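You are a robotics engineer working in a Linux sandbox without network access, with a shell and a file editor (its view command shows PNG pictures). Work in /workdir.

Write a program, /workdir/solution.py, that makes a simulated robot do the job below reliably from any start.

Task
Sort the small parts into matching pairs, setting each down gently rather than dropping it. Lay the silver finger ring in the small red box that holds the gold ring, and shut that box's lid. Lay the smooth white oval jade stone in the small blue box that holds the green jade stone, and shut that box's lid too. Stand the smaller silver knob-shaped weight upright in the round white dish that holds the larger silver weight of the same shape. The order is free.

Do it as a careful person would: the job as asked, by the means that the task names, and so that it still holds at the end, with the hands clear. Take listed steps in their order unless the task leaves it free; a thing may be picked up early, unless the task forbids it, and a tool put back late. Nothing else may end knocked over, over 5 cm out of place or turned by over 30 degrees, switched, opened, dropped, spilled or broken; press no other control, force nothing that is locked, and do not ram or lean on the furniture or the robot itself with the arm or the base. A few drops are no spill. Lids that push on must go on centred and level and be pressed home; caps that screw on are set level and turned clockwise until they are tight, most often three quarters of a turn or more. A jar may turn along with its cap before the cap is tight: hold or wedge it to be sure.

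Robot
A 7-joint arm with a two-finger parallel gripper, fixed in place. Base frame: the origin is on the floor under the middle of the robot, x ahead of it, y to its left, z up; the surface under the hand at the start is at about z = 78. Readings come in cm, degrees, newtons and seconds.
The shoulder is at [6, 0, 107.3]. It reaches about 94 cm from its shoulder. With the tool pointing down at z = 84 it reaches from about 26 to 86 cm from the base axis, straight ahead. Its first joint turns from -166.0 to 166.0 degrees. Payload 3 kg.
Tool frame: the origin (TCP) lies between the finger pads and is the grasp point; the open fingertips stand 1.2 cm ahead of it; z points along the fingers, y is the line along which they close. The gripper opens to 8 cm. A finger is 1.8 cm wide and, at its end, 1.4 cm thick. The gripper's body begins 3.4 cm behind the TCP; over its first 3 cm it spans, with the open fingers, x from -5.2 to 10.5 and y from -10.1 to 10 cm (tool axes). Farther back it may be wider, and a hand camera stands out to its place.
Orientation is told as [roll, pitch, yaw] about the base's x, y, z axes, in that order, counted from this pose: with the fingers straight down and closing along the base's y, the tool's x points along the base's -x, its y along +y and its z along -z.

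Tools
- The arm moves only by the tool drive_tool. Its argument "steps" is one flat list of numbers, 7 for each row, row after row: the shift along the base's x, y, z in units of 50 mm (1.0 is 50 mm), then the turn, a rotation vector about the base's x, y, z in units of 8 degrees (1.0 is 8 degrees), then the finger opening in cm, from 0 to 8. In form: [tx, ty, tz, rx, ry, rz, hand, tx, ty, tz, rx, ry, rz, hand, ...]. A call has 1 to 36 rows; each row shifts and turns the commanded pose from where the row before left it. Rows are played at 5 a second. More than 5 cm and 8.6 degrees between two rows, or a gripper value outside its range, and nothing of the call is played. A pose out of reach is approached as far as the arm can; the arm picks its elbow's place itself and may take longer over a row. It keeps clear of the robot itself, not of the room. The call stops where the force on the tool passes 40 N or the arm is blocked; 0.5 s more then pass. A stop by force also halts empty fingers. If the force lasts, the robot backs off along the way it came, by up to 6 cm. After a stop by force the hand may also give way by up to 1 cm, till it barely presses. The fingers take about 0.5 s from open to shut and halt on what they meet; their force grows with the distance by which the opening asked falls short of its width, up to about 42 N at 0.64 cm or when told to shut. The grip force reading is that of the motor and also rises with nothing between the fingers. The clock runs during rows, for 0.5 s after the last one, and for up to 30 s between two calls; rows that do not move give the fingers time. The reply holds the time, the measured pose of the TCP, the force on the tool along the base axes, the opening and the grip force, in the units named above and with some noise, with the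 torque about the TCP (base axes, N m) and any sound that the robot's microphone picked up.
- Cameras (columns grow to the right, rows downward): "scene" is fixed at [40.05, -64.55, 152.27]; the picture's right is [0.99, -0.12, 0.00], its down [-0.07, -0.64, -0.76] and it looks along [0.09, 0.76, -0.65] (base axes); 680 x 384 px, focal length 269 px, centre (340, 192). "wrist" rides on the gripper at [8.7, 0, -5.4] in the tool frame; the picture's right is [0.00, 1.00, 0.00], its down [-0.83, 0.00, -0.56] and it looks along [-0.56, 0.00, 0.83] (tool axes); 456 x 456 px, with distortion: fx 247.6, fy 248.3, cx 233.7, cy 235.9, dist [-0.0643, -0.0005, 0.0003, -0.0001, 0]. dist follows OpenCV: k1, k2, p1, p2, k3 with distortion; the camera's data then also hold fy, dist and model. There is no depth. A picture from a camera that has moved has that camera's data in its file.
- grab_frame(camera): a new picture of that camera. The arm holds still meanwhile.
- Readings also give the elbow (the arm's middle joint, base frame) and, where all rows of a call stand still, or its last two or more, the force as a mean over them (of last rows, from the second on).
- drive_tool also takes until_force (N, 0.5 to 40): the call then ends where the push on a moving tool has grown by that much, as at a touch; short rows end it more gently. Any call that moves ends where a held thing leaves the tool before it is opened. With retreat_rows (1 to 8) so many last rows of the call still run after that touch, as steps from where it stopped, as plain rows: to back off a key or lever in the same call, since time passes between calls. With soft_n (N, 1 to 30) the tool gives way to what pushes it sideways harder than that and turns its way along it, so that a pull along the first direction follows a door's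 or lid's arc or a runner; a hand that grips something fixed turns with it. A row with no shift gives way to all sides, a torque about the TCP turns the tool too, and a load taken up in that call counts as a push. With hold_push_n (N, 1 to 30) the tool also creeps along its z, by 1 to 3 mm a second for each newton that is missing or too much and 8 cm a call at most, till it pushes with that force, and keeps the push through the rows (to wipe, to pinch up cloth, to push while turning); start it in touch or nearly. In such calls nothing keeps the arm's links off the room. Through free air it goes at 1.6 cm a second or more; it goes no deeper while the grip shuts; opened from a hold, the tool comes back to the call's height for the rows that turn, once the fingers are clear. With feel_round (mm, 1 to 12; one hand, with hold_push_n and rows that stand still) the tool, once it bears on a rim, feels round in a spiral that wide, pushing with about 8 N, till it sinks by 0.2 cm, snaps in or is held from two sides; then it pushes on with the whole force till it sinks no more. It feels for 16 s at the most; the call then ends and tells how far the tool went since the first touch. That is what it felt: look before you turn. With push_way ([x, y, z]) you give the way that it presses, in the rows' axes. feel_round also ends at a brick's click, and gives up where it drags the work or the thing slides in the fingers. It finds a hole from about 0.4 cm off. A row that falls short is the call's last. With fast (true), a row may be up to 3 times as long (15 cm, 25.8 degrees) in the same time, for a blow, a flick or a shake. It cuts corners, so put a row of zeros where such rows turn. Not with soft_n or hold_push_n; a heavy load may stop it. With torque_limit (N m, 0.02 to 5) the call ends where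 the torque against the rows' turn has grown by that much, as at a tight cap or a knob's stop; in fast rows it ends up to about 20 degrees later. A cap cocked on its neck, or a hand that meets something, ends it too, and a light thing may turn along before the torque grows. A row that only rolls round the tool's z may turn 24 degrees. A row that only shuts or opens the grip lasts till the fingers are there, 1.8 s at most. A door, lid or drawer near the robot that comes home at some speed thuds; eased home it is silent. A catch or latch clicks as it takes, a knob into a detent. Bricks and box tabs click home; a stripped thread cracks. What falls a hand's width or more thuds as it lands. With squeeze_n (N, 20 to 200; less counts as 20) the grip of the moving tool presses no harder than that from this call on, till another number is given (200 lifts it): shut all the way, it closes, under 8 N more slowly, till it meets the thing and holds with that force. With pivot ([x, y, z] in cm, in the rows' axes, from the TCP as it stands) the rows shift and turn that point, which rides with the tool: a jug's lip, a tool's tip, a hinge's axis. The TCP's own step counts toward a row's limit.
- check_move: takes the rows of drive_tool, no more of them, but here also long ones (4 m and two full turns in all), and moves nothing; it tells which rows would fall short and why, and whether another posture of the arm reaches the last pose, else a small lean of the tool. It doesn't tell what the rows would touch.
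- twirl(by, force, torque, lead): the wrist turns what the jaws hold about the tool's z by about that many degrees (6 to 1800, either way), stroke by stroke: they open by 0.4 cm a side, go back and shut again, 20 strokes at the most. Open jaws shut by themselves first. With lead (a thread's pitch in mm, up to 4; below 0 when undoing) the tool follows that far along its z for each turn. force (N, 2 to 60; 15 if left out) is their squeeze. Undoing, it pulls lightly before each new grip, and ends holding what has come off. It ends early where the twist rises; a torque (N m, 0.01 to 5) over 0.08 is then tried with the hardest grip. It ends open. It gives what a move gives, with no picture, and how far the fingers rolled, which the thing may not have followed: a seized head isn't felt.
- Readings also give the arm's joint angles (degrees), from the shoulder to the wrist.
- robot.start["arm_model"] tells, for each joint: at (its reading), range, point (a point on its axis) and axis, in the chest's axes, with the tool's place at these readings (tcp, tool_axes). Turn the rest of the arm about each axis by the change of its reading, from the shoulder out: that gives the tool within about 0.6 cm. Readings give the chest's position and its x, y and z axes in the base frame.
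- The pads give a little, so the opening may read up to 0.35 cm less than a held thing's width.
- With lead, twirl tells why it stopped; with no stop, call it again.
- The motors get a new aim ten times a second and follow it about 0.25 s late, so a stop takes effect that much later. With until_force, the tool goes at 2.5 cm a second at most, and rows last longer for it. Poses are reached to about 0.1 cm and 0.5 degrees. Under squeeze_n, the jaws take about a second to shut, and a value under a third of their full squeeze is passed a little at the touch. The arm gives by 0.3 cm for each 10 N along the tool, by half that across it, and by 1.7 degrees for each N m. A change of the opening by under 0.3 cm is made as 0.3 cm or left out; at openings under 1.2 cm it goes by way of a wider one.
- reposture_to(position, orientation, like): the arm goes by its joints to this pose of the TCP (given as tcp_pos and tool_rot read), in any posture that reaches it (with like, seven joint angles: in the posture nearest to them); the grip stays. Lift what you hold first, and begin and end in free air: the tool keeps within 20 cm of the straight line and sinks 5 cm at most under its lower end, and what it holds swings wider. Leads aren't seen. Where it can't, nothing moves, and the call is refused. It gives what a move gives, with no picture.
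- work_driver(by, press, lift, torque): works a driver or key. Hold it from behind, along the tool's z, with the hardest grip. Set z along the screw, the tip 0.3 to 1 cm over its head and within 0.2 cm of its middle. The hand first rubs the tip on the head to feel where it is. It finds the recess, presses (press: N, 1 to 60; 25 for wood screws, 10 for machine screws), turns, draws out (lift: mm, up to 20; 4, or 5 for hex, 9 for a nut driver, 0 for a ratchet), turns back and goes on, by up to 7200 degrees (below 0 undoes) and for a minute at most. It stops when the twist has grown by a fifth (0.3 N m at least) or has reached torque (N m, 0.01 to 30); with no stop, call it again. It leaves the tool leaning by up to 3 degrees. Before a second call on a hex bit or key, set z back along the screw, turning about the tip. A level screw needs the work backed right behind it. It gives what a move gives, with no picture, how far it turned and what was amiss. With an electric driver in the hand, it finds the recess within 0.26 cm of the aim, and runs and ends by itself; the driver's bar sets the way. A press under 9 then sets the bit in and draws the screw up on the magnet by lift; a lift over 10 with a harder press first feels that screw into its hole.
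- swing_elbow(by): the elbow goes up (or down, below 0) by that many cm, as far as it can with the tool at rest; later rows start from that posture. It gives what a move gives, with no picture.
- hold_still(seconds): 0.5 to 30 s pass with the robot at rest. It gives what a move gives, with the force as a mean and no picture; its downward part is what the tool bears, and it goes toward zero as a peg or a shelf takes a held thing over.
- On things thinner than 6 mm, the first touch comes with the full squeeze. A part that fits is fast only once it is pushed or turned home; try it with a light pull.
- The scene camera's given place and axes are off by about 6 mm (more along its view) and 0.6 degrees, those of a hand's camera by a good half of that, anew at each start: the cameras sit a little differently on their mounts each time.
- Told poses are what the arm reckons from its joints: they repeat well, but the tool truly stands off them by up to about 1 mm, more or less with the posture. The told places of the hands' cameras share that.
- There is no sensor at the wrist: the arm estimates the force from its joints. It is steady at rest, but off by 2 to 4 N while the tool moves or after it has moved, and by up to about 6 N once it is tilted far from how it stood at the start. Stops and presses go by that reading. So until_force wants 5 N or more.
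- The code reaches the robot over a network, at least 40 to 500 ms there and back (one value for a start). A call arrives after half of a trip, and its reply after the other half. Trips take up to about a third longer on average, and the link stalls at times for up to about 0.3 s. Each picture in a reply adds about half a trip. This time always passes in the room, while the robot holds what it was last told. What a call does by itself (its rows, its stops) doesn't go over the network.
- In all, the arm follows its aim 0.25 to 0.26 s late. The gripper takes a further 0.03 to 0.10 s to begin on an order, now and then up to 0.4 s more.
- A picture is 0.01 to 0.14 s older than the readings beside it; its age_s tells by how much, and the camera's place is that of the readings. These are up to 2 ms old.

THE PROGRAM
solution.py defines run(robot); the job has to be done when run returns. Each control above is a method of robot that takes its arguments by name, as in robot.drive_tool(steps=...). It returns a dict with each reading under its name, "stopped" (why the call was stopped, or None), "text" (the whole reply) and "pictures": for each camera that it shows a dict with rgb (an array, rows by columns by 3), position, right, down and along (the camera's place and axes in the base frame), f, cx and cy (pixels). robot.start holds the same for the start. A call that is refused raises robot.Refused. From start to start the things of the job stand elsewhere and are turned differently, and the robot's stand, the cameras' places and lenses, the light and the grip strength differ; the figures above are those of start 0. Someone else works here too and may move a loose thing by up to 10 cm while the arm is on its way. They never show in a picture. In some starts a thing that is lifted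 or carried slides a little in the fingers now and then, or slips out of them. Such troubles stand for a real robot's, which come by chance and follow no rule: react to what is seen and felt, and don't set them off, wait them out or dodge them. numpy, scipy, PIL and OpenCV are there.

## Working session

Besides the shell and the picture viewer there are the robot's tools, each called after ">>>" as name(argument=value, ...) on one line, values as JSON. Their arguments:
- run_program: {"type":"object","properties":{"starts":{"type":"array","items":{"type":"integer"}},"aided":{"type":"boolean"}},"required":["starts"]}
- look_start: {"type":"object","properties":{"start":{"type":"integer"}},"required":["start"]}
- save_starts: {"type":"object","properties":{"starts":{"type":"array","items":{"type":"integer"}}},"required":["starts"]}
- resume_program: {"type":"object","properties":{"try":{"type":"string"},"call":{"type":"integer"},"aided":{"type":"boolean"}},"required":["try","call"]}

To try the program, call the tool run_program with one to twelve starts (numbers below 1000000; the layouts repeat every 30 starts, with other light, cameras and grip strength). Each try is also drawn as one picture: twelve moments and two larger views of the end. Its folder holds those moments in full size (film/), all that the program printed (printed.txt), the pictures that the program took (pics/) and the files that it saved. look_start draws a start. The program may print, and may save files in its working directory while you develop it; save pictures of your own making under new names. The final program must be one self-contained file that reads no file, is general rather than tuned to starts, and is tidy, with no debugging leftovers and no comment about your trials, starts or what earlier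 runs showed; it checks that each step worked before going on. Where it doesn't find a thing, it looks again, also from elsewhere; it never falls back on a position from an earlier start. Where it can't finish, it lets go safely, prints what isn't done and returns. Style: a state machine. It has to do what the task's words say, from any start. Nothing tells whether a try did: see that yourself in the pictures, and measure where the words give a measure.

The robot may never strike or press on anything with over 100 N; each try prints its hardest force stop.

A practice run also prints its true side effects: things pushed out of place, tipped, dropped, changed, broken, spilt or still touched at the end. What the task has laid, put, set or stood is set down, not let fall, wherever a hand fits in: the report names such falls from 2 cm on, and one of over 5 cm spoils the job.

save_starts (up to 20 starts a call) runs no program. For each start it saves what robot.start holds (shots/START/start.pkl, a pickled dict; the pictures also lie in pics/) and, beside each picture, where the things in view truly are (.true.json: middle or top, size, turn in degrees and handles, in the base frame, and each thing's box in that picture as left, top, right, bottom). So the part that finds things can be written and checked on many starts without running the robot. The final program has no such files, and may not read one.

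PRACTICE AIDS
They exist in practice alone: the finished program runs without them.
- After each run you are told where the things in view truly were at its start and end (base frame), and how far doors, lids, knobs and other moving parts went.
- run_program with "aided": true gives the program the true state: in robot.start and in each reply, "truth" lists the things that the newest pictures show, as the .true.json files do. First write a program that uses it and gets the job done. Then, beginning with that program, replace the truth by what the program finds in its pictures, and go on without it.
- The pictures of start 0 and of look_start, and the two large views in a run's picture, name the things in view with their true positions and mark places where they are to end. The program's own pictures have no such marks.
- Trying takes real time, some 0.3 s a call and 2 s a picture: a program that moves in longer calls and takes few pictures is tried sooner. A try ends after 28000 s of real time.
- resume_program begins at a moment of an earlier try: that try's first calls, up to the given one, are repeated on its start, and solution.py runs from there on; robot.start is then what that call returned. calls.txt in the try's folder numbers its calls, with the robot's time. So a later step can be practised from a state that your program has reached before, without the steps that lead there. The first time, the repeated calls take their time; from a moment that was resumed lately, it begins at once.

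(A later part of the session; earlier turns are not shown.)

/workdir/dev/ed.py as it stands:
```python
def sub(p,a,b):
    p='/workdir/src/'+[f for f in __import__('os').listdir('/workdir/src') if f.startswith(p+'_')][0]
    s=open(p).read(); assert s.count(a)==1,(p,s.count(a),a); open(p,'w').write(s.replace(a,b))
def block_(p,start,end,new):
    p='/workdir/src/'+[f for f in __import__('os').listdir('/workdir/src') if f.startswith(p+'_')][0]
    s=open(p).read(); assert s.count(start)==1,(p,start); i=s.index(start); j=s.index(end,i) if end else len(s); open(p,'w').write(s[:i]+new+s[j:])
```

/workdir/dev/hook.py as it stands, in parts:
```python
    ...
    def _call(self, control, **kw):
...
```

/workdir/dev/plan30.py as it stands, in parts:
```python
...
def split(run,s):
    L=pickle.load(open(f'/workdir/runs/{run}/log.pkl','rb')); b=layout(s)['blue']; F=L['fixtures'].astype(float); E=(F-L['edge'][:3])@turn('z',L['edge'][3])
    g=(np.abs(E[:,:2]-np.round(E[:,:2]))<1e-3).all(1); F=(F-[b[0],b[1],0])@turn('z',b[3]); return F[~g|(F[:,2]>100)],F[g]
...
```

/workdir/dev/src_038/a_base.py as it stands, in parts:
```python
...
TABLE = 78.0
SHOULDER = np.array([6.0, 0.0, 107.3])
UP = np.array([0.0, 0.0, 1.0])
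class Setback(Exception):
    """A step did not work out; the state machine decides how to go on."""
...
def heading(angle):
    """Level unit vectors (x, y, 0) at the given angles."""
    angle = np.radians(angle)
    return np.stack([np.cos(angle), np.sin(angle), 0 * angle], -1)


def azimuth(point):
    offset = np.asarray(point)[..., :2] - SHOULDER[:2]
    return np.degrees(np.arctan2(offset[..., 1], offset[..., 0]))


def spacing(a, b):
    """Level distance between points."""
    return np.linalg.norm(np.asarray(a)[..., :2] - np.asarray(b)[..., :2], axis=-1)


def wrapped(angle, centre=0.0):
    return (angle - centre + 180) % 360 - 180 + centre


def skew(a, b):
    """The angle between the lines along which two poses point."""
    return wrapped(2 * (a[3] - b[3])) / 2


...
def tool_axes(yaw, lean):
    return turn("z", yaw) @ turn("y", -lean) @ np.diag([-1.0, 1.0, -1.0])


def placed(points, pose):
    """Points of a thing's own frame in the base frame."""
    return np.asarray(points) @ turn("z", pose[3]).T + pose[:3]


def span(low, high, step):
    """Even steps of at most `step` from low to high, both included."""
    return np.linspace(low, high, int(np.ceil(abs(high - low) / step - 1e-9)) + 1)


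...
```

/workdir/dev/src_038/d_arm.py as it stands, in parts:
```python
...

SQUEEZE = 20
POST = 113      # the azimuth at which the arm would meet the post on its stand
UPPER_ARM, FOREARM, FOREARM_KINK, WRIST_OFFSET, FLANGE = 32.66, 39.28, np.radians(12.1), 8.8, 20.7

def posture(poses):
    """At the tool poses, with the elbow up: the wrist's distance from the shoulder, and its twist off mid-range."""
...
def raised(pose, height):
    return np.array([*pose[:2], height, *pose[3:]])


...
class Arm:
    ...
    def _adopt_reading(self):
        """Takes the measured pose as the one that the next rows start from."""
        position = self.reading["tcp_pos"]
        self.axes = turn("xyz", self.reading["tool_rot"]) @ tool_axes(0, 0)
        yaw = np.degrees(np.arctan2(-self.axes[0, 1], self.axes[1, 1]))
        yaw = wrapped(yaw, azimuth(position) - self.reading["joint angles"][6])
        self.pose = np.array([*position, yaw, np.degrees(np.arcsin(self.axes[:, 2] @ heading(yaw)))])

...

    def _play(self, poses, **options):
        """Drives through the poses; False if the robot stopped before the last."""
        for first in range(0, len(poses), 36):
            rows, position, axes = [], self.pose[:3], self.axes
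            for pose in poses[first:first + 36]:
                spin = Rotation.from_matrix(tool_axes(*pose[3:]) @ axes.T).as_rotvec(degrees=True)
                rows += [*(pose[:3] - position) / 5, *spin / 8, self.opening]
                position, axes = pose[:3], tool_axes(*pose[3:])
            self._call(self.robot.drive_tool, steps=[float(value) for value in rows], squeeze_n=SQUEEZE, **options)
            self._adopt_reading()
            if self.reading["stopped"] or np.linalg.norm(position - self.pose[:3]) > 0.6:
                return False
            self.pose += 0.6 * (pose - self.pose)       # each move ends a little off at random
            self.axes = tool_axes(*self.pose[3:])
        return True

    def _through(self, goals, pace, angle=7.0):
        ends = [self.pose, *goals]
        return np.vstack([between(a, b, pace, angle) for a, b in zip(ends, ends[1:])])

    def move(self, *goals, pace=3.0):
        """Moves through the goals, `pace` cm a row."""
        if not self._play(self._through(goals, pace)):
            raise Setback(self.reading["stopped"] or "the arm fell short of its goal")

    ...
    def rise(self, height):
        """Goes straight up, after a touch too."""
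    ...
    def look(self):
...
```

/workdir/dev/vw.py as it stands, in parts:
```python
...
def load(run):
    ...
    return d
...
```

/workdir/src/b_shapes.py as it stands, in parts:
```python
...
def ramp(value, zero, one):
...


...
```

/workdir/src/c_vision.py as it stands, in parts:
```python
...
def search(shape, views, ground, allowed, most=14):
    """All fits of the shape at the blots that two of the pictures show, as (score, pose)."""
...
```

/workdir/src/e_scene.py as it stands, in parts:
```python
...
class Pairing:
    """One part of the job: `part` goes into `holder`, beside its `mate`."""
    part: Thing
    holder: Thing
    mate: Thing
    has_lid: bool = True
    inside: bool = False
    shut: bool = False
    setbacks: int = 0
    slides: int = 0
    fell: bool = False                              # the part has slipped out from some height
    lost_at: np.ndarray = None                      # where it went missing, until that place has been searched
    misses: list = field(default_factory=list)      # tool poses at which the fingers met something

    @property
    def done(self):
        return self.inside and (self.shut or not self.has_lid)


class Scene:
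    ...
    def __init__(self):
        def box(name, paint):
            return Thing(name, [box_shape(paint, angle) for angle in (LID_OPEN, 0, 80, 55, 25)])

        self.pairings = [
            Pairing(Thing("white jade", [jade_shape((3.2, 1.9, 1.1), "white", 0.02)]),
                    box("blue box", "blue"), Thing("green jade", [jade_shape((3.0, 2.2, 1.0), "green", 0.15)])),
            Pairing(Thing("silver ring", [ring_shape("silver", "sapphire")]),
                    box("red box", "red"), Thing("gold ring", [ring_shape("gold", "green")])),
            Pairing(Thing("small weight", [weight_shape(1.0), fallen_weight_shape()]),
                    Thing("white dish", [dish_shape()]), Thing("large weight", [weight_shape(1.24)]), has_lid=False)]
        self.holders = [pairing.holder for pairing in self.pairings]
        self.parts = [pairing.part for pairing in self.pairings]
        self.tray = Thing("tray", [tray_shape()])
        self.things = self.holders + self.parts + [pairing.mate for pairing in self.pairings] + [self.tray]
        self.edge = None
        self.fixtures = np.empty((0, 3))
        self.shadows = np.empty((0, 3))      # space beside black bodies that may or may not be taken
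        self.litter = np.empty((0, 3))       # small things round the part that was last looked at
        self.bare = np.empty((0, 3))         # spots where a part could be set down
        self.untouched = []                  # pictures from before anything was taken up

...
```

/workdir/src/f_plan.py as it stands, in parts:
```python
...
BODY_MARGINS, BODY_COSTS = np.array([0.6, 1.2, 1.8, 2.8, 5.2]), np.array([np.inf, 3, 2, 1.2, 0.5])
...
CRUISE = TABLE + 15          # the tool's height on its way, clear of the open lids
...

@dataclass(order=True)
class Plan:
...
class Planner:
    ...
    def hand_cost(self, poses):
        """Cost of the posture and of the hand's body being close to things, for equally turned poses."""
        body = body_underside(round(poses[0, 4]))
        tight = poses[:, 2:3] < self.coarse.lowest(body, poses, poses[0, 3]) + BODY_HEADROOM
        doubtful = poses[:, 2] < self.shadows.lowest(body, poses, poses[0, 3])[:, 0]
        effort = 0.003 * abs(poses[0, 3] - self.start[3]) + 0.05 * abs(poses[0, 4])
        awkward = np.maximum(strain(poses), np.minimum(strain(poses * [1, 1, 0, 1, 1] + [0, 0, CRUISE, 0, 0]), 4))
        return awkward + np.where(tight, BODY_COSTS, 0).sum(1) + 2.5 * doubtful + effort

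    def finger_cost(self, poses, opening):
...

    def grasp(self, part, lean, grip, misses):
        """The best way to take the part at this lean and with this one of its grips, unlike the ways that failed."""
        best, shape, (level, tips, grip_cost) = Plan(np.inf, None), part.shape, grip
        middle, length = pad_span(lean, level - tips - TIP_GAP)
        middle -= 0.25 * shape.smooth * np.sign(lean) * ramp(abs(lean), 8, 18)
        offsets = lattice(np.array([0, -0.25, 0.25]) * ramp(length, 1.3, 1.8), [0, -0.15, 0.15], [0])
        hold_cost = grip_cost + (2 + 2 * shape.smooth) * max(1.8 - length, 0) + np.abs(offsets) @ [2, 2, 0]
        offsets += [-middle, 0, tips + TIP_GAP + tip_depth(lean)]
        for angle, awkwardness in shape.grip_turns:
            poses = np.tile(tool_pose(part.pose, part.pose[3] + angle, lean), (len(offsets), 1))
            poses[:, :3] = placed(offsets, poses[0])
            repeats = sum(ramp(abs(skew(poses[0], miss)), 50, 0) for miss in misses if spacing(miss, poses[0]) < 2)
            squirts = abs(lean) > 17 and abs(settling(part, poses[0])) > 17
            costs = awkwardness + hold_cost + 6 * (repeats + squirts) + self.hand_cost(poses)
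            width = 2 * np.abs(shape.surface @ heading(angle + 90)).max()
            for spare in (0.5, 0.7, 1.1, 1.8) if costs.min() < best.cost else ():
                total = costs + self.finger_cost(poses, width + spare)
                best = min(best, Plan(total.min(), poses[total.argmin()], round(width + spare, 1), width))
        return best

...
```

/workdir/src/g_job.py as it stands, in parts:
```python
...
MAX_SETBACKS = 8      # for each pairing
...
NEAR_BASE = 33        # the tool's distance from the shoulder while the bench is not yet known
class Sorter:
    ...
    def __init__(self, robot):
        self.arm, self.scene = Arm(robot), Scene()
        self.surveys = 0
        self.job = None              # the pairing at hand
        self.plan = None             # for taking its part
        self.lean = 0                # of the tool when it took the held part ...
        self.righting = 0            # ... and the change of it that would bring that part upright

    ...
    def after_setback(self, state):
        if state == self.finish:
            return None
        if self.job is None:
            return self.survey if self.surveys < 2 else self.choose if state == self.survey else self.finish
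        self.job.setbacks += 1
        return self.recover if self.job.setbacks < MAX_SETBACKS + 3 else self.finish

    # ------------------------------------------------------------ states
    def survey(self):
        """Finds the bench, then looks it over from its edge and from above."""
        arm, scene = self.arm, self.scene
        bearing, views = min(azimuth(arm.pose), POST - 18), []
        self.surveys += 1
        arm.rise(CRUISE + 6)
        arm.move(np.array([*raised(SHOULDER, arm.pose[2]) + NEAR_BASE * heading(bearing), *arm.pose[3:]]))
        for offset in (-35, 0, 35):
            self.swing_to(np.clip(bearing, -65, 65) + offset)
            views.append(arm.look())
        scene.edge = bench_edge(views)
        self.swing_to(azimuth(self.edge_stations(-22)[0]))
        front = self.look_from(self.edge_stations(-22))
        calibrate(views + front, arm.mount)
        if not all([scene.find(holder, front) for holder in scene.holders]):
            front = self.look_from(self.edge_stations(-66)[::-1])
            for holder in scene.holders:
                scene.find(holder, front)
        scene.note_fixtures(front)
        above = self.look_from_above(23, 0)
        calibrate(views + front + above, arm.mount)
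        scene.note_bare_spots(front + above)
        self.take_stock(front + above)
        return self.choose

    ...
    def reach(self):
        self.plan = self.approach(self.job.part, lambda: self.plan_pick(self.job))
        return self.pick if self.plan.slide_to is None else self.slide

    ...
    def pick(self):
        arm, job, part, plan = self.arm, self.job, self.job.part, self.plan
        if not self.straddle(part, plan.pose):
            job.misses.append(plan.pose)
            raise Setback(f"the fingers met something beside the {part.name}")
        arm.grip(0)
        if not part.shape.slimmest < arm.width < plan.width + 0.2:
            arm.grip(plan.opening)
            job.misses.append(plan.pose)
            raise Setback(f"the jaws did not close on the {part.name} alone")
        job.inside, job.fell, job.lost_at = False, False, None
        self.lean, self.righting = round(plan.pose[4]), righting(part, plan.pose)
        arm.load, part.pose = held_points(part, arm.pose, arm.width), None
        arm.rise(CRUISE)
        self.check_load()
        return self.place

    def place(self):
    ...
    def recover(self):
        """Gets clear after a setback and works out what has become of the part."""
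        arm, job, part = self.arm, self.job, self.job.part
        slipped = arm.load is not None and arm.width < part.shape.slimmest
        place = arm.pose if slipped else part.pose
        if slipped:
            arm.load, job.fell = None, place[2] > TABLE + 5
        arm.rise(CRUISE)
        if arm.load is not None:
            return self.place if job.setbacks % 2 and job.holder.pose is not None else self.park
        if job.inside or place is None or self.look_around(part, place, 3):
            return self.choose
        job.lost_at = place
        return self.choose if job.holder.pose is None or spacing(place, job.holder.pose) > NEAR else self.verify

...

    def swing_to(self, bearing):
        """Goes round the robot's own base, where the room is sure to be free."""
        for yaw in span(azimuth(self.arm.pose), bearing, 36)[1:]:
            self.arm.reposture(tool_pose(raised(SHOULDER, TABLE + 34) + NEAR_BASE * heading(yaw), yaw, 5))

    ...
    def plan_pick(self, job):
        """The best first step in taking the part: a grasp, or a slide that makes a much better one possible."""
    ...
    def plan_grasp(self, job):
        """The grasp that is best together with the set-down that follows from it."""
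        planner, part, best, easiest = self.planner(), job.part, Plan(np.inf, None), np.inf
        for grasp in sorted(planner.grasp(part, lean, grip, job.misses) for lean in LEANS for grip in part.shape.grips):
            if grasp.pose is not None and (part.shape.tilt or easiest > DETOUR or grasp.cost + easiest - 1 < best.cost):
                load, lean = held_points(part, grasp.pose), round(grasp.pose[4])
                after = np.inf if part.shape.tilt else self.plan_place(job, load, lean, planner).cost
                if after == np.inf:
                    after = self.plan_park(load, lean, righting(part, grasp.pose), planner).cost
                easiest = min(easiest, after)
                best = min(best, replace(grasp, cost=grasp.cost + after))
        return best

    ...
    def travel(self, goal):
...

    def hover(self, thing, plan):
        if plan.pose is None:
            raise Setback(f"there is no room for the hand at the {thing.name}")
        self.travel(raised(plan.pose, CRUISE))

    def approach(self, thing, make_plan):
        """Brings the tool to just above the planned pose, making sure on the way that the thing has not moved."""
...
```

```bash
cd /workdir && sed -n 120,175p dev/hook.py; cat dev/vw.py | head -20; cat dev/slide30.py; cat dev/x3.py dev/x7.py; python - <<'E'
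import pickle,glob
s=pickle.load(open(sorted(glob.glob('shots/*/start.pkl'))[0],'rb'))
m=s['arm_model']
print({k:(v if k!='joints' else [(j['at'],j['range']) for j in v]) for k,v in m.items()} if isinstance(m,dict) else m)
E
```

```text
        ok = still(self, thing, view)
        score, pose = fit(thing.shape, [view], thing.pose, 1.0, 0)
        _say('  still', thing.name, ok, round(float(score), 2), _r(pose - thing.pose)[:2])
        return ok
    Scene.still_there = _still
    approach = Sorter.approach

    def _approach(self, thing, make_plan):
        def logged():
            plan = make_plan()
            _say('  plan', round(float(plan.cost), 2), None if plan.pose is None else _r(plan.pose), plan.opening)
            return plan
        return approach(self, thing, logged)
    Sorter.approach = _approach


def run(robot):
    _L['t0'] = _time.process_time()
    _install()
    try:
        Sorter(robot).run()
    except Exception:
        _say(_tb.format_exc())
        print(_tb.format_exc()[-600:])
    s = _L.pop('sorter')
    open('log.txt', 'w').write('\n'.join(_L['lines']))
    _pickle.dump(dict(views=_L['views'], edge=s.scene.edge, bare=s.scene.bare, fixtures=s.scene.fixtures.astype(np.float32)), open('log.pkl', 'wb'))
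import sys; sys.path.insert(0,'dev')
from t9 import *
def load(run):
    d=pickle.load(open(f'runs/{run}/log.pkl','rb'))
    for e in d['views']: e['v']=View(e['pic'],e['width'],e['mount'],e['load'])
    return d
def sheet(ims,n=4,name='dev/v1.png'):
    ims=list(ims)
    while len(ims)%n: ims.append(0*ims[0])
    cv2.imwrite(name,np.vstack([np.hstack(ims[i:i+n]) for i in range(0,len(ims),n)]))
def full(e,i,S=0.8):
    v=e['v']; im=v.rgb[:,:,::-1].astype(float); im=np.uint8(255*np.clip(im/np.percentile(im,99.5),0,1)**0.75).copy()
    c,_=cv2.findContours(np.uint8(~v.clear),cv2.RETR_LIST,cv2.CHAIN_APPROX_NONE); cv2.drawContours(im,c,-1,(0,200,0),1)
    im=cv2.resize(im,None,fx=S,fy=S,interpolation=cv2.INTER_AREA); cv2.putText(im,f"{i} {e['state']}",(3,14),0,0.5,(0,255,255)); return im
if __name__=='__main__':
    d=load(sys.argv[1]); idx=[int(a) for a in sys.argv[2:]]
    sheet([full(d['views'][i],i) for i in idx])
import sys; sys.path.insert(0,'dev')
from plan30 import *
import time
for s in [int(a) for a in sys.argv[1:]] or range(30):
    S,o=sorter(s); b=o['blue']
    lit=[(-11.3,21.8,1.05),(-10.5,16.9,1.2),(-5.6,16.6,1.2),(-4.6,21.7,.9)]
    S.scene.litter=np.vstack([placed(lathe((0,0),(r,0))+[u,v,1.6],b) for u,v,r in lit])
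    out=[]
    for j in S.scene.pairings[:2]:
        for k in range(3):
            t=time.time(); d=S.plan_grasp(j); p=S.plan_pick(j); t=time.time()-t
            if p.slide_to is None:
                out.append(f"{j.part.name[-4:]} grasp {show(p)} sk{skew(j.part.pose,p.pose):.0f} o{p.opening}" if p.pose is not None else 'NONE'); break
            g=S.planner().roomier(j.part); out.append(f"{j.part.name[-4:]} direct {d.cost:.1f} SLIDE {show(p)} by {np.round(((g-j.part.pose)[:3]@turn('z',b[3]))[:2],1)} {(g-j.part.pose)[3]:.0f} {t:.1f}s"); j.part.pose=g
        S.scene.litter=np.empty((0,3))
    print(s, np.round(o['jade'][:2]), ' | '.join(out), flush=True)


# experiment: lets each part fall once in mid-carry
_cruise, _dropped = Arm.cruise, set()


def _cruise_drop(self, *goals):
    s = _L['sorter']
    if self.load is not None and s.job.part.name not in _dropped and s.job.part.name in _DROP:
        _dropped.add(s.job.part.name)
        legs = self._through(goals, 2, 7)
        self.move(*legs[:max(1, int(len(legs) * np.random.default_rng(int(self.reading['t'] * 10)).uniform(0.15, 0.8)))], pace=2.1)
        self.grip(3.5)
        self.grip(0)
        _say('  DROPPED at', _r(self.pose))
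        raise Setback('test drop')
    return _cruise(self, *goals)


_DROP = ('small weight', 'white jade', 'silver ring')
Arm.cruise = _cruise_drop


def run(robot):
    arm = Arm(robot); arm.opening = round(arm.width, 1)
    def jade():
        r = robot.grab_frame(camera='wrist'); _truth(r); _truth(arm.reading); return _L['truth']['jade'].copy(), _L['truth']['tray'].copy()
    def drag(goal, yaw, lean, beyond, side, say):
        j, t = jade()
        spin = np.clip(wrapped(2 * (goal[2] - j[3])) / 2, -50, 50)
        arm.rise(83); arm.grip(0)
        edge = 1.2 * np.sin(np.radians(lean)) - 0.9 * np.cos(np.radians(lean)) * np.sign(lean) * ramp(abs(lean), 0, 15) - beyond
        def at(p, yaw): return tool_pose([*(p[:2] - edge * heading(yaw)[:2] + side * heading(yaw + 90)[:2]), 79.5 + tip_depth(lean)], yaw, lean)
        top, end = at(j, yaw), at(goal, yaw + spin)
        arm.move(raised(top, 83)); arm.move(raised(top, top[2] + 0.8), pace=1.0)
        hit = arm.feel(raised(top, top[2] - 0.8), pace=0.15)
        z = arm.pose[2]
        ok = arm._play(arm._through([raised(top, z - 0.3), raised(end, z - 0.3)], 0.4, 4))
        f1 = arm.reading['contact_force']; z1 = arm.reading['tcp_pos'][2]
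        arm.rise(84); arm.grip(6)
        k, u = jade()
        print(say, f'yaw {yaw} l {lean} beyond {beyond} side {side} {hit} {ok} tip {z - tip_depth(lean):.2f} {z1 - tip_depth(lean):.2f} from', _r(j[[0, 1, 3]], 1), 'err', _r(k[:2] - goal[:2], 1), 'dyaw', round(wrapped(k[3] - j[3])), '/', round(spin), 'tray', _r(np.abs(u - t).max(), 1), f1[2], flush=True) if say else 0
    for yaw, lean, beyond, side in ((90, 15, -0.2, 0), (90, 15, 0, 0), (90, 15, 0.2, 0), (90, 15, 0.4, 0), (90, 15, 0.15, 0.3), (90, 10, -0.2, 0), (90, 10, 0, 0), (90, 10, 0.2, 0), (90, 10, 0.4, 0), (120, 15, 0.15, 0), (60, 15, 0.15, 0), (90, 25, 0.15, 0), (-75, -15, -0.15, 0)):
        try:
            drag(np.array([26.2, 77.3, 103]), yaw, lean, beyond, side, 'out')
            drag(np.array([25.4, 81.2, 148]), 60 if yaw > 0 else -100, 15 if yaw > 0 else -15, -0.3 * np.sign(yaw), 0, '')
        except Setback as e:
            print('setback', yaw, lean, e); arm.rise(84)
{'at': [95.89, 4.09, -0.43, 118.3, 0.03, 57.56, 95.43], 'range': [[-164.0, 164.0], [-99.0, 99.0], [-164.0, 164.0], [6.0, 174.0], [-164.0, 164.0], [-33.0, 179.0], [-209.0, 119.0]], 'point': [[6.0, 0.0, 0.0], [6.0, 0.0, 0.0], [5.77, 2.24, 31.52], [4.99, 10.43, 30.93], [1.49, 47.11, 17.33], [1.49, 47.11, 17.33], [0.65, 55.88, 6.63]], 'axis': [[0.0, 0.0, 1.0], [-0.9947, -0.1026, 0.0], [-0.0073, 0.0709, 0.9975], [-0.9955, -0.0951, -0.0005], [-0.08, 0.8406, -0.5357], [-0.9955, -0.0948, -0.0001], [0.0, 0.0008, -1.0]], 'slides': [False, False, False, False, False, False, False], 'tcp': [0.65, 55.89, -3.37], 'tool_axes': [[-1.0, -0.0002, 0.0], [-0.0002, 1.0, 0.0008], [0.0, 0.0008, -1.0]]}
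```

```bash
cd /workdir && cat > dev/t54.py <<'E'
import sys,re,glob; sys.path.insert(0,'dev')
from vw import *
rows=[]
for f in sorted(glob.glob('runs/0[2-4]*/log.txt')):
    for l in open(f):
        m=re.search(r'\[([-\d., ]+)\] \[([-\d., ]+)\] F .* q3 ([-\d.]+) q7 ([-\d.]+)',l)
        if m:
            p=[float(x) for x in m[1].split(',')]; r=[float(x) for x in m[2].split(',')]
            if abs(r[0])<2: rows.append(p+[r[2],-r[1],float(m[3]),float(m[4])])
R=np.array(rows); R[:,3]=wrapped(R[:,3],azimuth(R)-R[:,6]); np.save('dev/tw.npy',R)
poses=R[:,:5]
lean, ahead = np.radians(poses[:, 4:]), heading(poses[:, 3])
along, front = ahead * np.sin(lean) - UP * np.cos(lean), ahead * np.cos(lean) + UP * np.sin(lean)
side = np.cross(front, along)
wrist = flange = poses[:, :3] - FLANGE * along - SHOULDER
for _ in range(3):
    reach = np.linalg.norm(wrist, axis=1, keepdims=True)
    bend = np.arccos(np.clip((reach ** 2 + FOREARM ** 2 - UPPER_ARM ** 2) / (2 * FOREARM * reach), -1, 1))
    slope = bend + FOREARM_KINK - np.arcsin(wrist[:, 2:] / reach)
    forearm = heading(azimuth(wrist + SHOULDER)) * np.cos(slope) - UP * np.sin(slope)
    twist = np.arctan2(-(forearm * side).sum(1), (forearm * front).sum(1))[:, None]
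    wrist = flange - WRIST_OFFSET * (front * np.cos(twist) - side * np.sin(twist))
inward=-heading(azimuth(wrist+SHOULDER))*np.sin(slope)-UP*np.cos(slope)
b=np.degrees(np.arcsin((along*inward).sum(1)))
model=posture(poses)[1]+45; naive=poses[:,3]-azimuth(poses); real=-R[:,6]
print(len(R))
for lo,hi in [(-40,-5),(-5,0),(0,5),(5,10),(10,15),(15,20),(20,30),(30,45),(45,90)]:
    k=(b>=lo)&(b<hi)
    if k.any(): print(lo,hi,k.sum(),'model-real',np.percentile((model-real)[k],[1,10,50,90,99]).round(),'naive-real',np.percentile((naive-real)[k],[1,10,50,90,99]).round(),'|q3|',np.percentile(abs(R[k,5]),[50,90,99]).round())
E
python dev/t54.py
```

```text
9852
0 5 24 model-real [-0. -0. 13. 25. 56.] naive-real [-52. -51.  12.  81.  82.] |q3| [ 5. 37. 38.]
5 10 53 model-real [-11.  -3.   6.  19.  25.] naive-real [-53. -27.   3.  21.  65.] |q3| [ 9. 17. 33.]
10 15 86 model-real [-8. -1.  3. 10. 21.] naive-real [-56. -46.  -9.  24.  54.] |q3| [11. 19. 56.]
15 20 141 model-real [-11.  -3.   4.  16.  20.] naive-real [-49. -29.  -6.  11.  22.] |q3| [11. 30. 51.]
20 30 592 model-real [-14.  -5.   3.  13.  42.] naive-real [-46. -32.  -1.  12.  42.] |q3| [  9.  26. 111.]
30 45 2984 model-real [-11.  -4.   1.   9.  33.] naive-real [-23.  -9.   0.  11.  55.] |q3| [11. 32. 99.]
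45 90 5972 model-real [-9. -5.  2.  7. 11.] naive-real [-11.  -6.   1.   9.  15.] |q3| [ 9. 21. 35.]
```

```bash
cd /workdir && cat > dev/t55.py <<'E'
import sys,re,glob; sys.path.insert(0,'dev')
from vw import *
R=np.load('dev/tw.npy')
def post(poses,n=3):
    poses=np.atleast_2d(poses)
    lean, ahead = np.radians(poses[:, 4:]), heading(poses[:, 3])
    along, front = ahead * np.sin(lean) - UP * np.cos(lean), ahead * np.cos(lean) + UP * np.sin(lean)
    side = np.cross(front, along)
    wrist = flange = poses[:, :3] - FLANGE * along - SHOULDER
    out=[]
    for _ in range(n):
        reach = np.linalg.norm(wrist, axis=1, keepdims=True)
        bend = np.arccos(np.clip((reach ** 2 + FOREARM ** 2 - UPPER_ARM ** 2) / (2 * FOREARM * reach), -1, 1))
        slope = bend + FOREARM_KINK - np.arcsin(wrist[:, 2:] / reach)
        forearm = heading(azimuth(wrist + SHOULDER)) * np.cos(slope) - UP * np.sin(slope)
        inward=-heading(azimuth(wrist+SHOULDER))*np.sin(slope)-UP*np.cos(slope)
        twist = np.arctan2(-(forearm * side).sum(1), (forearm * front).sum(1))[:, None]
        out.append((np.degrees(np.arcsin((along*inward).sum(1))),np.degrees(twist[:,0]),np.degrees(np.arccos((along*forearm).sum(1)))))
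        wrist = flange - WRIST_OFFSET * (front * np.cos(twist) - side * np.sin(twist))
    return np.array(out)
print(post(np.array([15.77,46.42,79.55,72.75,25]),5)[:,:,0].round())
print(post(np.array([15.77,46.42,93,72.75,25]),5)[:,:,0].round())
o=post(R[:,:5]); b=o[:,0].min(0); model=posture(R[:,:5])[1]+45; real=-R[:,6]; naive=R[:,3]-azimuth(R)
for lo,hi in [(-40,-5),(-5,0),(0,5),(5,10),(10,15)]:
    k=(b>=lo)&(b<hi)
    if k.any(): print(lo,hi,k.sum(),'model-real',np.percentile((model-real)[k],[1,10,50,90,99]).round(),'naive-real',np.percentile((naive-real)[k],[1,10,50,90,99]).round(),'|q3|',np.percentile(abs(R[k,5]),[50,90,99]).round())
k=b<5
print(np.column_stack([R[k],b[k],model[k]])[::3].round())
for r in (30,33,36,40,45,50,55):
    print(r,[int(post(np.array([6,r,79.5,90,l]))[:,0].min()) for l in (0,5,10,15,20,25)])
E
python dev/t55.py
```

```text
[[  -9. -169.    9.]
 [   3.  -30.    3.]
 [ -21. -180.   21.]
 [   3.  -41.    4.]
 [ -19.  179.   19.]]
[[ 10. -21.  11.]
 [  1. -49.   1.]
 [  4.  27.   4.]
 [  3. -82.   7.]
 [  9.  23.   9.]]
-40 -5 1 model-real [-7. -7. -7. -7. -7.] naive-real [-17. -17. -17. -17. -17.] |q3| [15. 15. 15.]
-5 0 2 model-real [-13.  -9.  10.  29.  33.] naive-real [-16. -11.  10.  31.  36.] |q3| [ 9. 13. 14.]
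0 5 30 model-real [-0. -0. 12. 25. 55.] naive-real [-52. -50.  11.  80.  82.] |q3| [ 5. 37. 38.]
5 10 54 model-real [-11.  -3.   5.  14.  23.] naive-real [-62. -40.  -1.  21.  65.] |q3| [ 9. 17. 26.]
10 15 83 model-real [-8. -1.  3. 10. 21.] naive-real [-55. -41.  -5.  24.  54.] |q3| [11. 19. 56.]
[[ 27.  43.  86.  70.  20.  14. -22.  -3.   9.]
 [ 27.  43.  83.  70.  20.  15. -23.  -6.  15.]
 [ 23.  44.  79. 105.  20.  38. -88.   1. 111.]
 [ 23.  44.  82. 105.  20.  37. -86.   2. 103.]
 [ 10.  46.  79.  76.  10.  -1.  26.   2.  -7.]
 [ 10.  46.  81.  76.  10.   2.  24.   5. -17.]
 [ 21.  65.  80. 210. -45.  -6. -51.   0.  51.]
 [ 21.  66.  82. 210. -45.  -5. -54.   1.  54.]
 [ 10.  46.  80.  76.  10.  -2.  21.   2. -11.]
 [ 10.  46.  79.  76.  10.  -2.  19.   1.  -1.]
 [ 10.  46.  81.  76.  10.  -2.  19.   5. -18.]]
30 [3, -5, -14, -24, -18, -26]
33 [5, -2, -11, -21, -15, -23]
36 [8, 0, -8, -17, -12, -20]
40 [11, 3, -4, -13, -22, -16]
45 [16, 8, 0, -8, -16, -25]
50 [20, 13, 5, -2, -11, -19]
55 [25, 17, 10, 2, -5, -13]
```

```bash
cd /workdir && rm -rf dev/src_045 && cp -r src dev/src_045 && python - <<'E'
exec(open('dev/ed.py').read())
sub('d','''        slope = bend + FOREARM_KINK - np.arcsin(wrist[:, 2:] / reach)
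        forearm = heading(azimuth(wrist + SHOULDER)) * np.cos(slope) - UP * np.sin(slope)
''','''        outward = heading(azimuth(wrist + SHOULDER))
        steepest = np.arctan2(-along[:, 2:], (along * outward).sum(1, keepdims=True)) - 0.12     # the wrist never flips
        slope = np.minimum(bend + FOREARM_KINK - np.arcsin(wrist[:, 2:] / reach), steepest)
        forearm = outward * np.cos(slope) - UP * np.sin(slope)
''')
block_('d','    def _play(','    def _through','''    def _play(self, poses, **options):
        """Drives through the poses; False if the robot stopped before the last."""
        for first in range(0, len(poses), 36):
            rows, position, axes = [], self.pose[:3], self.axes
            for pose in poses[first:first + 36]:
                spin = turn_between(axes, tool_axes(*pose[3:]))
                spin /= max(1, np.linalg.norm(spin) / MOST_TURN)
                rows += [*(pose[:3] - position) / 5, *spin / 8, self.opening]
                position, axes = pose[:3], Rotation.from_rotvec(spin, degrees=True).as_matrix() @ axes
            self._call(self.robot.drive_tool, steps=[float(value) for value in rows], squeeze_n=SQUEEZE, **options)
            self._adopt_reading()
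            askew = np.linalg.norm(turn_between(self.axes, tool_axes(*pose[3:])))
            if self.reading["stopped"] or np.linalg.norm(position - self.pose[:3]) > 0.6 or askew > 4:
                return False
            self.pose += 0.6 * (pose - self.pose)       # each move ends a little off at random
            self.axes = tool_axes(*self.pose[3:])
        return True

''')
sub('d','SQUEEZE = 20\n','SQUEEZE = 20\nMOST_TURN = 8.5     # in one row\n')
sub('d','POST = 113      # the','POST = 113          # the')
sub('a','def placed(points, pose):','''def turn_between(axes, others):
    return Rotation.from_matrix(others @ axes.T).as_rotvec(degrees=True)


def placed(points, pose):''')
# misses
sub('e','''    misses: list = field(default_factory=list)      # tool poses at which the fingers met something
''','')
sub('e','''    fell: bool = False                              # the part has slipped out from some height
    lost_at: np.ndarray = None                      # where it went missing, until that place has been searched
''','''    fell: bool = False              # the part has slipped out from some height
    lost_at: np.ndarray = None      # where it went missing, until that place has been searched
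''')
sub('e','''        self.untouched = []  ''','''        self.misses = []                     # tool poses that did not work out
        self.untouched = []  ''')
sub('f','''        return awkward + np.where(tight, BODY_COSTS, 0).sum(1) + 2.5 * doubtful + effort
''','''        repeats = sum(likeness(poses, miss) for miss in self.scene.misses)
        return awkward + np.where(tight, BODY_COSTS, 0).sum(1) + 2.5 * doubtful + effort + 8 * repeats
''')
sub('f','''@dataclass(order=True)''','''def likeness(poses, other):
    """How much (0 to 1) equally turned tool poses are like another; half a turn leaves the fingers as they were."""
    turned = 0.6 * ramp(abs(skew(poses[0], other)), 50, 0) + 0.4 * ramp(np.abs(poses[0] - other)[3:].sum(), 50, 0)
    return turned * (np.linalg.norm((poses - other)[:, :3], axis=1) < 3)


@dataclass(order=True)''')
sub('f','''    def grasp(self, part, lean, grip, misses):
        """The best way to take the part at this lean and with this one of its grips, unlike the ways that failed."""''','''    def grasp(self, part, lean, grip):
        """The best way to take the part at this lean and with this one of its grips."""''')
sub('f','''            repeats = sum(ramp(abs(skew(poses[0], miss)), 50, 0) for miss in misses if spacing(miss, poses[0]) < 2)
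''','')
sub('f','6 * (repeats + squirts)','6 * squirts')
sub('f','''"""Cost of the posture and of the hand's body being close to things, for equally turned poses."""''','''"""Cost of the posture, of the hand's body being close to things and of past misses, for equally turned poses."""''')
sub('g','planner.grasp(part, lean, grip, job.misses)','planner.grasp(part, lean, grip)')
sub('g','''            job.misses.append(plan.pose)
            raise Setback(f"the fingers met''','''            raise Setback(f"the fingers met''')
sub('g','''            job.misses.append(plan.pose)
            raise Setback(f"the jaws''','''            raise Setback(f"the jaws''')
sub('g','''        self.plan = None             # for taking its part''','''        self.plan = None             # the one that the hand last set out on''')
sub('g','''        self.plan = self.approach(self.job.part, lambda: self.plan_pick(self.job))
        return self.pick if self.plan.slide_to is None else self.slide''','''        plan = self.approach(self.job.part, lambda: self.plan_pick(self.job))
        return self.pick if plan.slide_to is None else self.slide''')
sub('g','''        self.travel(raised(plan.pose, CRUISE))
''','''        self.plan = plan
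        self.travel(raised(plan.pose, CRUISE))
''')
sub('g','''            arm.load, job.fell = None, place[2] > TABLE + 5
        arm.rise(CRUISE)
''','''            arm.load, job.fell = None, place[2] > TABLE + 5
        elif self.plan:
            self.scene.misses.append(self.plan.pose)
        self.plan = None
        arm.rise(CRUISE)
        if arm.load is None and abs(arm.reading["joint angles"][2]) > 60:      # the elbow is stuck out sideways
            self.withdraw()
''')
block_('g','''        bearing, views = min(''','''        scene.edge = bench''','''        self.surveys += 1
        self.withdraw()
        bearing, views = np.clip(azimuth(arm.pose), -65, 65), []
        for offset in (-35, 0, 35):
            self.swing_to(bearing + offset)
            views.append(arm.look())
''')
sub('g','''    def swing_to(self, bearing):
        """Goes round the robot's own base, where the room is sure to be free."""
        for yaw in span(azimuth(self.arm.pose), bearing, 36)[1:]:
''','''    def withdraw(self):
        """Brings the tool close to the base, where the room is sure to be free, and the elbow up."""
        arm, bearing = self.arm, min(azimuth(self.arm.pose), POST - 18)
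        arm.rise(CRUISE + 6)
        arm.move(np.array([*raised(SHOULDER, arm.pose[2]) + NEAR_BASE * heading(bearing), *arm.pose[3:]]))
        self.swing_to(bearing)

    def swing_to(self, bearing):
        """Goes round the robot's own base."""
        for yaw in span(bearing, azimuth(self.arm.pose), 36)[::-1][1:] or [bearing]:
''')
sub('g','''        return self.recover if self.job.setbacks < MAX_SETBACKS + 3 else self.finish
''','''        if self.job.setbacks < MAX_SETBACKS + 3:
            return self.recover
        return self.choose if self.arm.load is None and state != self.choose else self.finish
''')
E
grep -n "swing_to" -A3 src/g_job.py | head -50; cat dev/plan30.py; cat dev/mod.py
```

```text
50:            self.swing_to(bearing + offset)
51-            views.append(arm.look())
52-        scene.edge = bench_edge(views)
53:        self.swing_to(azimuth(self.edge_stations(-22)[0]))
54-        front = self.look_from(self.edge_stations(-22))
55-        calibrate(views + front, arm.mount)
56-        if not all([scene.find(holder, front) for holder in scene.holders]):
--
226:        self.swing_to(bearing)
227-
228:    def swing_to(self, bearing):
229-        """Goes round the robot's own base."""
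230-        for yaw in span(bearing, azimuth(self.arm.pose), 36)[::-1][1:] or [bearing]:
231-            self.arm.reposture(tool_pose(raised(SHOULDER, TABLE + 34) + NEAR_BASE * heading(yaw), yaw, 5))
"""offline planner test on true layouts: plan30.py [layouts]"""
import sys,json
exec(open('/workdir/dev/mod.py').read())
def layout(s):
    th={}
    for c in ('scene','wrist'):
        for t in json.load(open(f'/workdir/shots/{s}/pics/000_{c}.true.json'))['things']:
            th[(t['name'],tuple(t.get('centre',t.get('top'))))]=t
    o=truth_pose(list(th.values())); b=o['blue']
    def at(u,v,z,y): return np.array([*placed([u,v,0],b)[:2],z,b[3]+y])
    o['jade']=at(-16.6,22.3,78.4,148); o['tray']=at(-8,19.5,78,0); o['dish']=at(18,0,78,0); o['big']=at(16.5,0,78.4,0); o['green']=at(-1,0,78.4,0)
    o['gold']=np.array([*placed([-1.15,.05,0],o['red'])[:2],78.4,o['red'][3]])
    o.setdefault('ring',at(-20,-8,78,0))
    return o
_L=pickle.load(open('/workdir/runs/018_start17/log.pkl','rb'))
_F=_L['fixtures']-[37,54,0]; _g=np.abs(_F-np.round(_F*1)/1)
def split(run,s):
    L=pickle.load(open(f'/workdir/runs/{run}/log.pkl','rb')); b=layout(s)['blue']; F=L['fixtures'].astype(float); E=(F-L['edge'][:3])@turn('z',L['edge'][3])
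    g=(np.abs(E[:,:2]-np.round(E[:,:2]))<1e-3).all(1); F=(F-[b[0],b[1],0])@turn('z',b[3]); return F[~g|(F[:,2]>100)],F[g]
FIX,SHAD=split('018_start0',0)
_o=layout(0); FIX=FIX[spacing(placed(FIX,[*_o['blue'][:2],0,_o['blue'][3]]),_o['weight'])>2]
NAMES = {'red box': 'red', 'blue box': 'blue', 'white dish': 'dish', 'silver ring': 'ring', 'small weight': 'weight','white jade': 'jade', 'green jade': 'green', 'gold ring': 'gold', 'large weight': 'big', 'tray': 'tray'}
def sorter(s):
    o=layout(s); S=Sorter.__new__(Sorter); S.scene=Scene(); S.job=None
    class A: pass
    S.arm=A(); S.arm.load=None; b=o['blue']
    S.arm.pose=tool_pose(raised(placed([-10,-5,0],b),93),b[3]+90)
    for t in S.scene.things: t.pose=o[NAMES[t.name]].copy(); t.shape=t.shapes[0]
    S.scene.fixtures=placed(FIX,[b[0],b[1],0,b[3]]); S.scene.shadows=placed(SHAD,[b[0],b[1],0,b[3]]); S.scene.edge=np.array([*placed([0,-14,0],b),b[3]])
    S.scene.bare=placed(lattice(span(-40,10,3),[-5,-2],[0]),b)
    return S,o
def show(p): return 'None' if p.pose is None else f"{p.cost:5.1f} tw{posture(p.pose)[1][0]+45:5.0f} L{p.pose[4]:3.0f} r{posture(p.pose)[0][0]:.1f}"
if __name__=='__main__':
  for s in [int(a) for a in sys.argv[1:]] or range(30):
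    S,o=sorter(s); jobs=list(S.scene.pairings); out=[]
    while jobs:
        plans=[S.plan_pick(j) for j in jobs]; i=int(np.argmin([p.cost+12*(not j.has_lid) for p,j in zip(plans,jobs)])); j=jobs.pop(i); p=plans[i]
        if p.pose is None:
            g=min(S.planner().grasp(j.part,l,g,[]) for l in LEANS for g in j.part.shape.grips); out.append(f"  {j.part.name:12s} FAIL grasp {show(g)}"); continue
        load=held_points(j.part,p.pose); sk=wrapped(2*(j.part.pose[3]-p.pose[3]))/2; j.part.pose=None
        r=S.plan_place(j,load,round(p.pose[4])); t=f"  {j.part.name:12s} pick {show(p)} z{p.pose[2]:.1f} sk{sk:4.0f} o{p.opening} | place {show(r)} z{r.pose[2]:.1f}"
        if j.has_lid:
            j.mate.pose=None; l=S.planner().lid_push(j.holder); t+=' | lid '+show(l); j.holder.shape=j.holder.shapes[1]
        out.append(t)
    print(s); print('\n'.join(out),flush=True)
import glob,os,pickle,time
_src=''.join(open(f).read() for f in sorted(glob.glob('/workdir/src/[a-z]_*.py')))
exec(compile(_src,'solution','exec'))
def truth_pose(T):
    o={}
    for t in T:
        n=t['name']
        if 'centre' not in t: continue
        c=np.array(t['centre'],float); y=t.get('yaw',0); f=t.get('foot_top_z',[0])[0]
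        if n=='ring': o['ring' if c[2]<78.6 else 'gold']=np.array([*(c+0.25*heading(y+90))[:2],f,y])
        if n=='jade stone': o['jade' if t['size'][0]>3.1 else 'green']=np.array([*c[:2],f,y])
        if n=='test weight': o['weight' if t['size'][2]<3.5 else 'big']=np.array([*c[:2],f,0])
        if n=='desiccant dish': o['dish']=np.array([*c[:2],f,0])
        if n=='stone box':
            for col in ('red','blue'):
                if any(l['name']==col+' box lid' and spacing(l['pivot'],c)<3.9 for l in T): o[col]=np.array([*c[:2],f,y])
    return o
```

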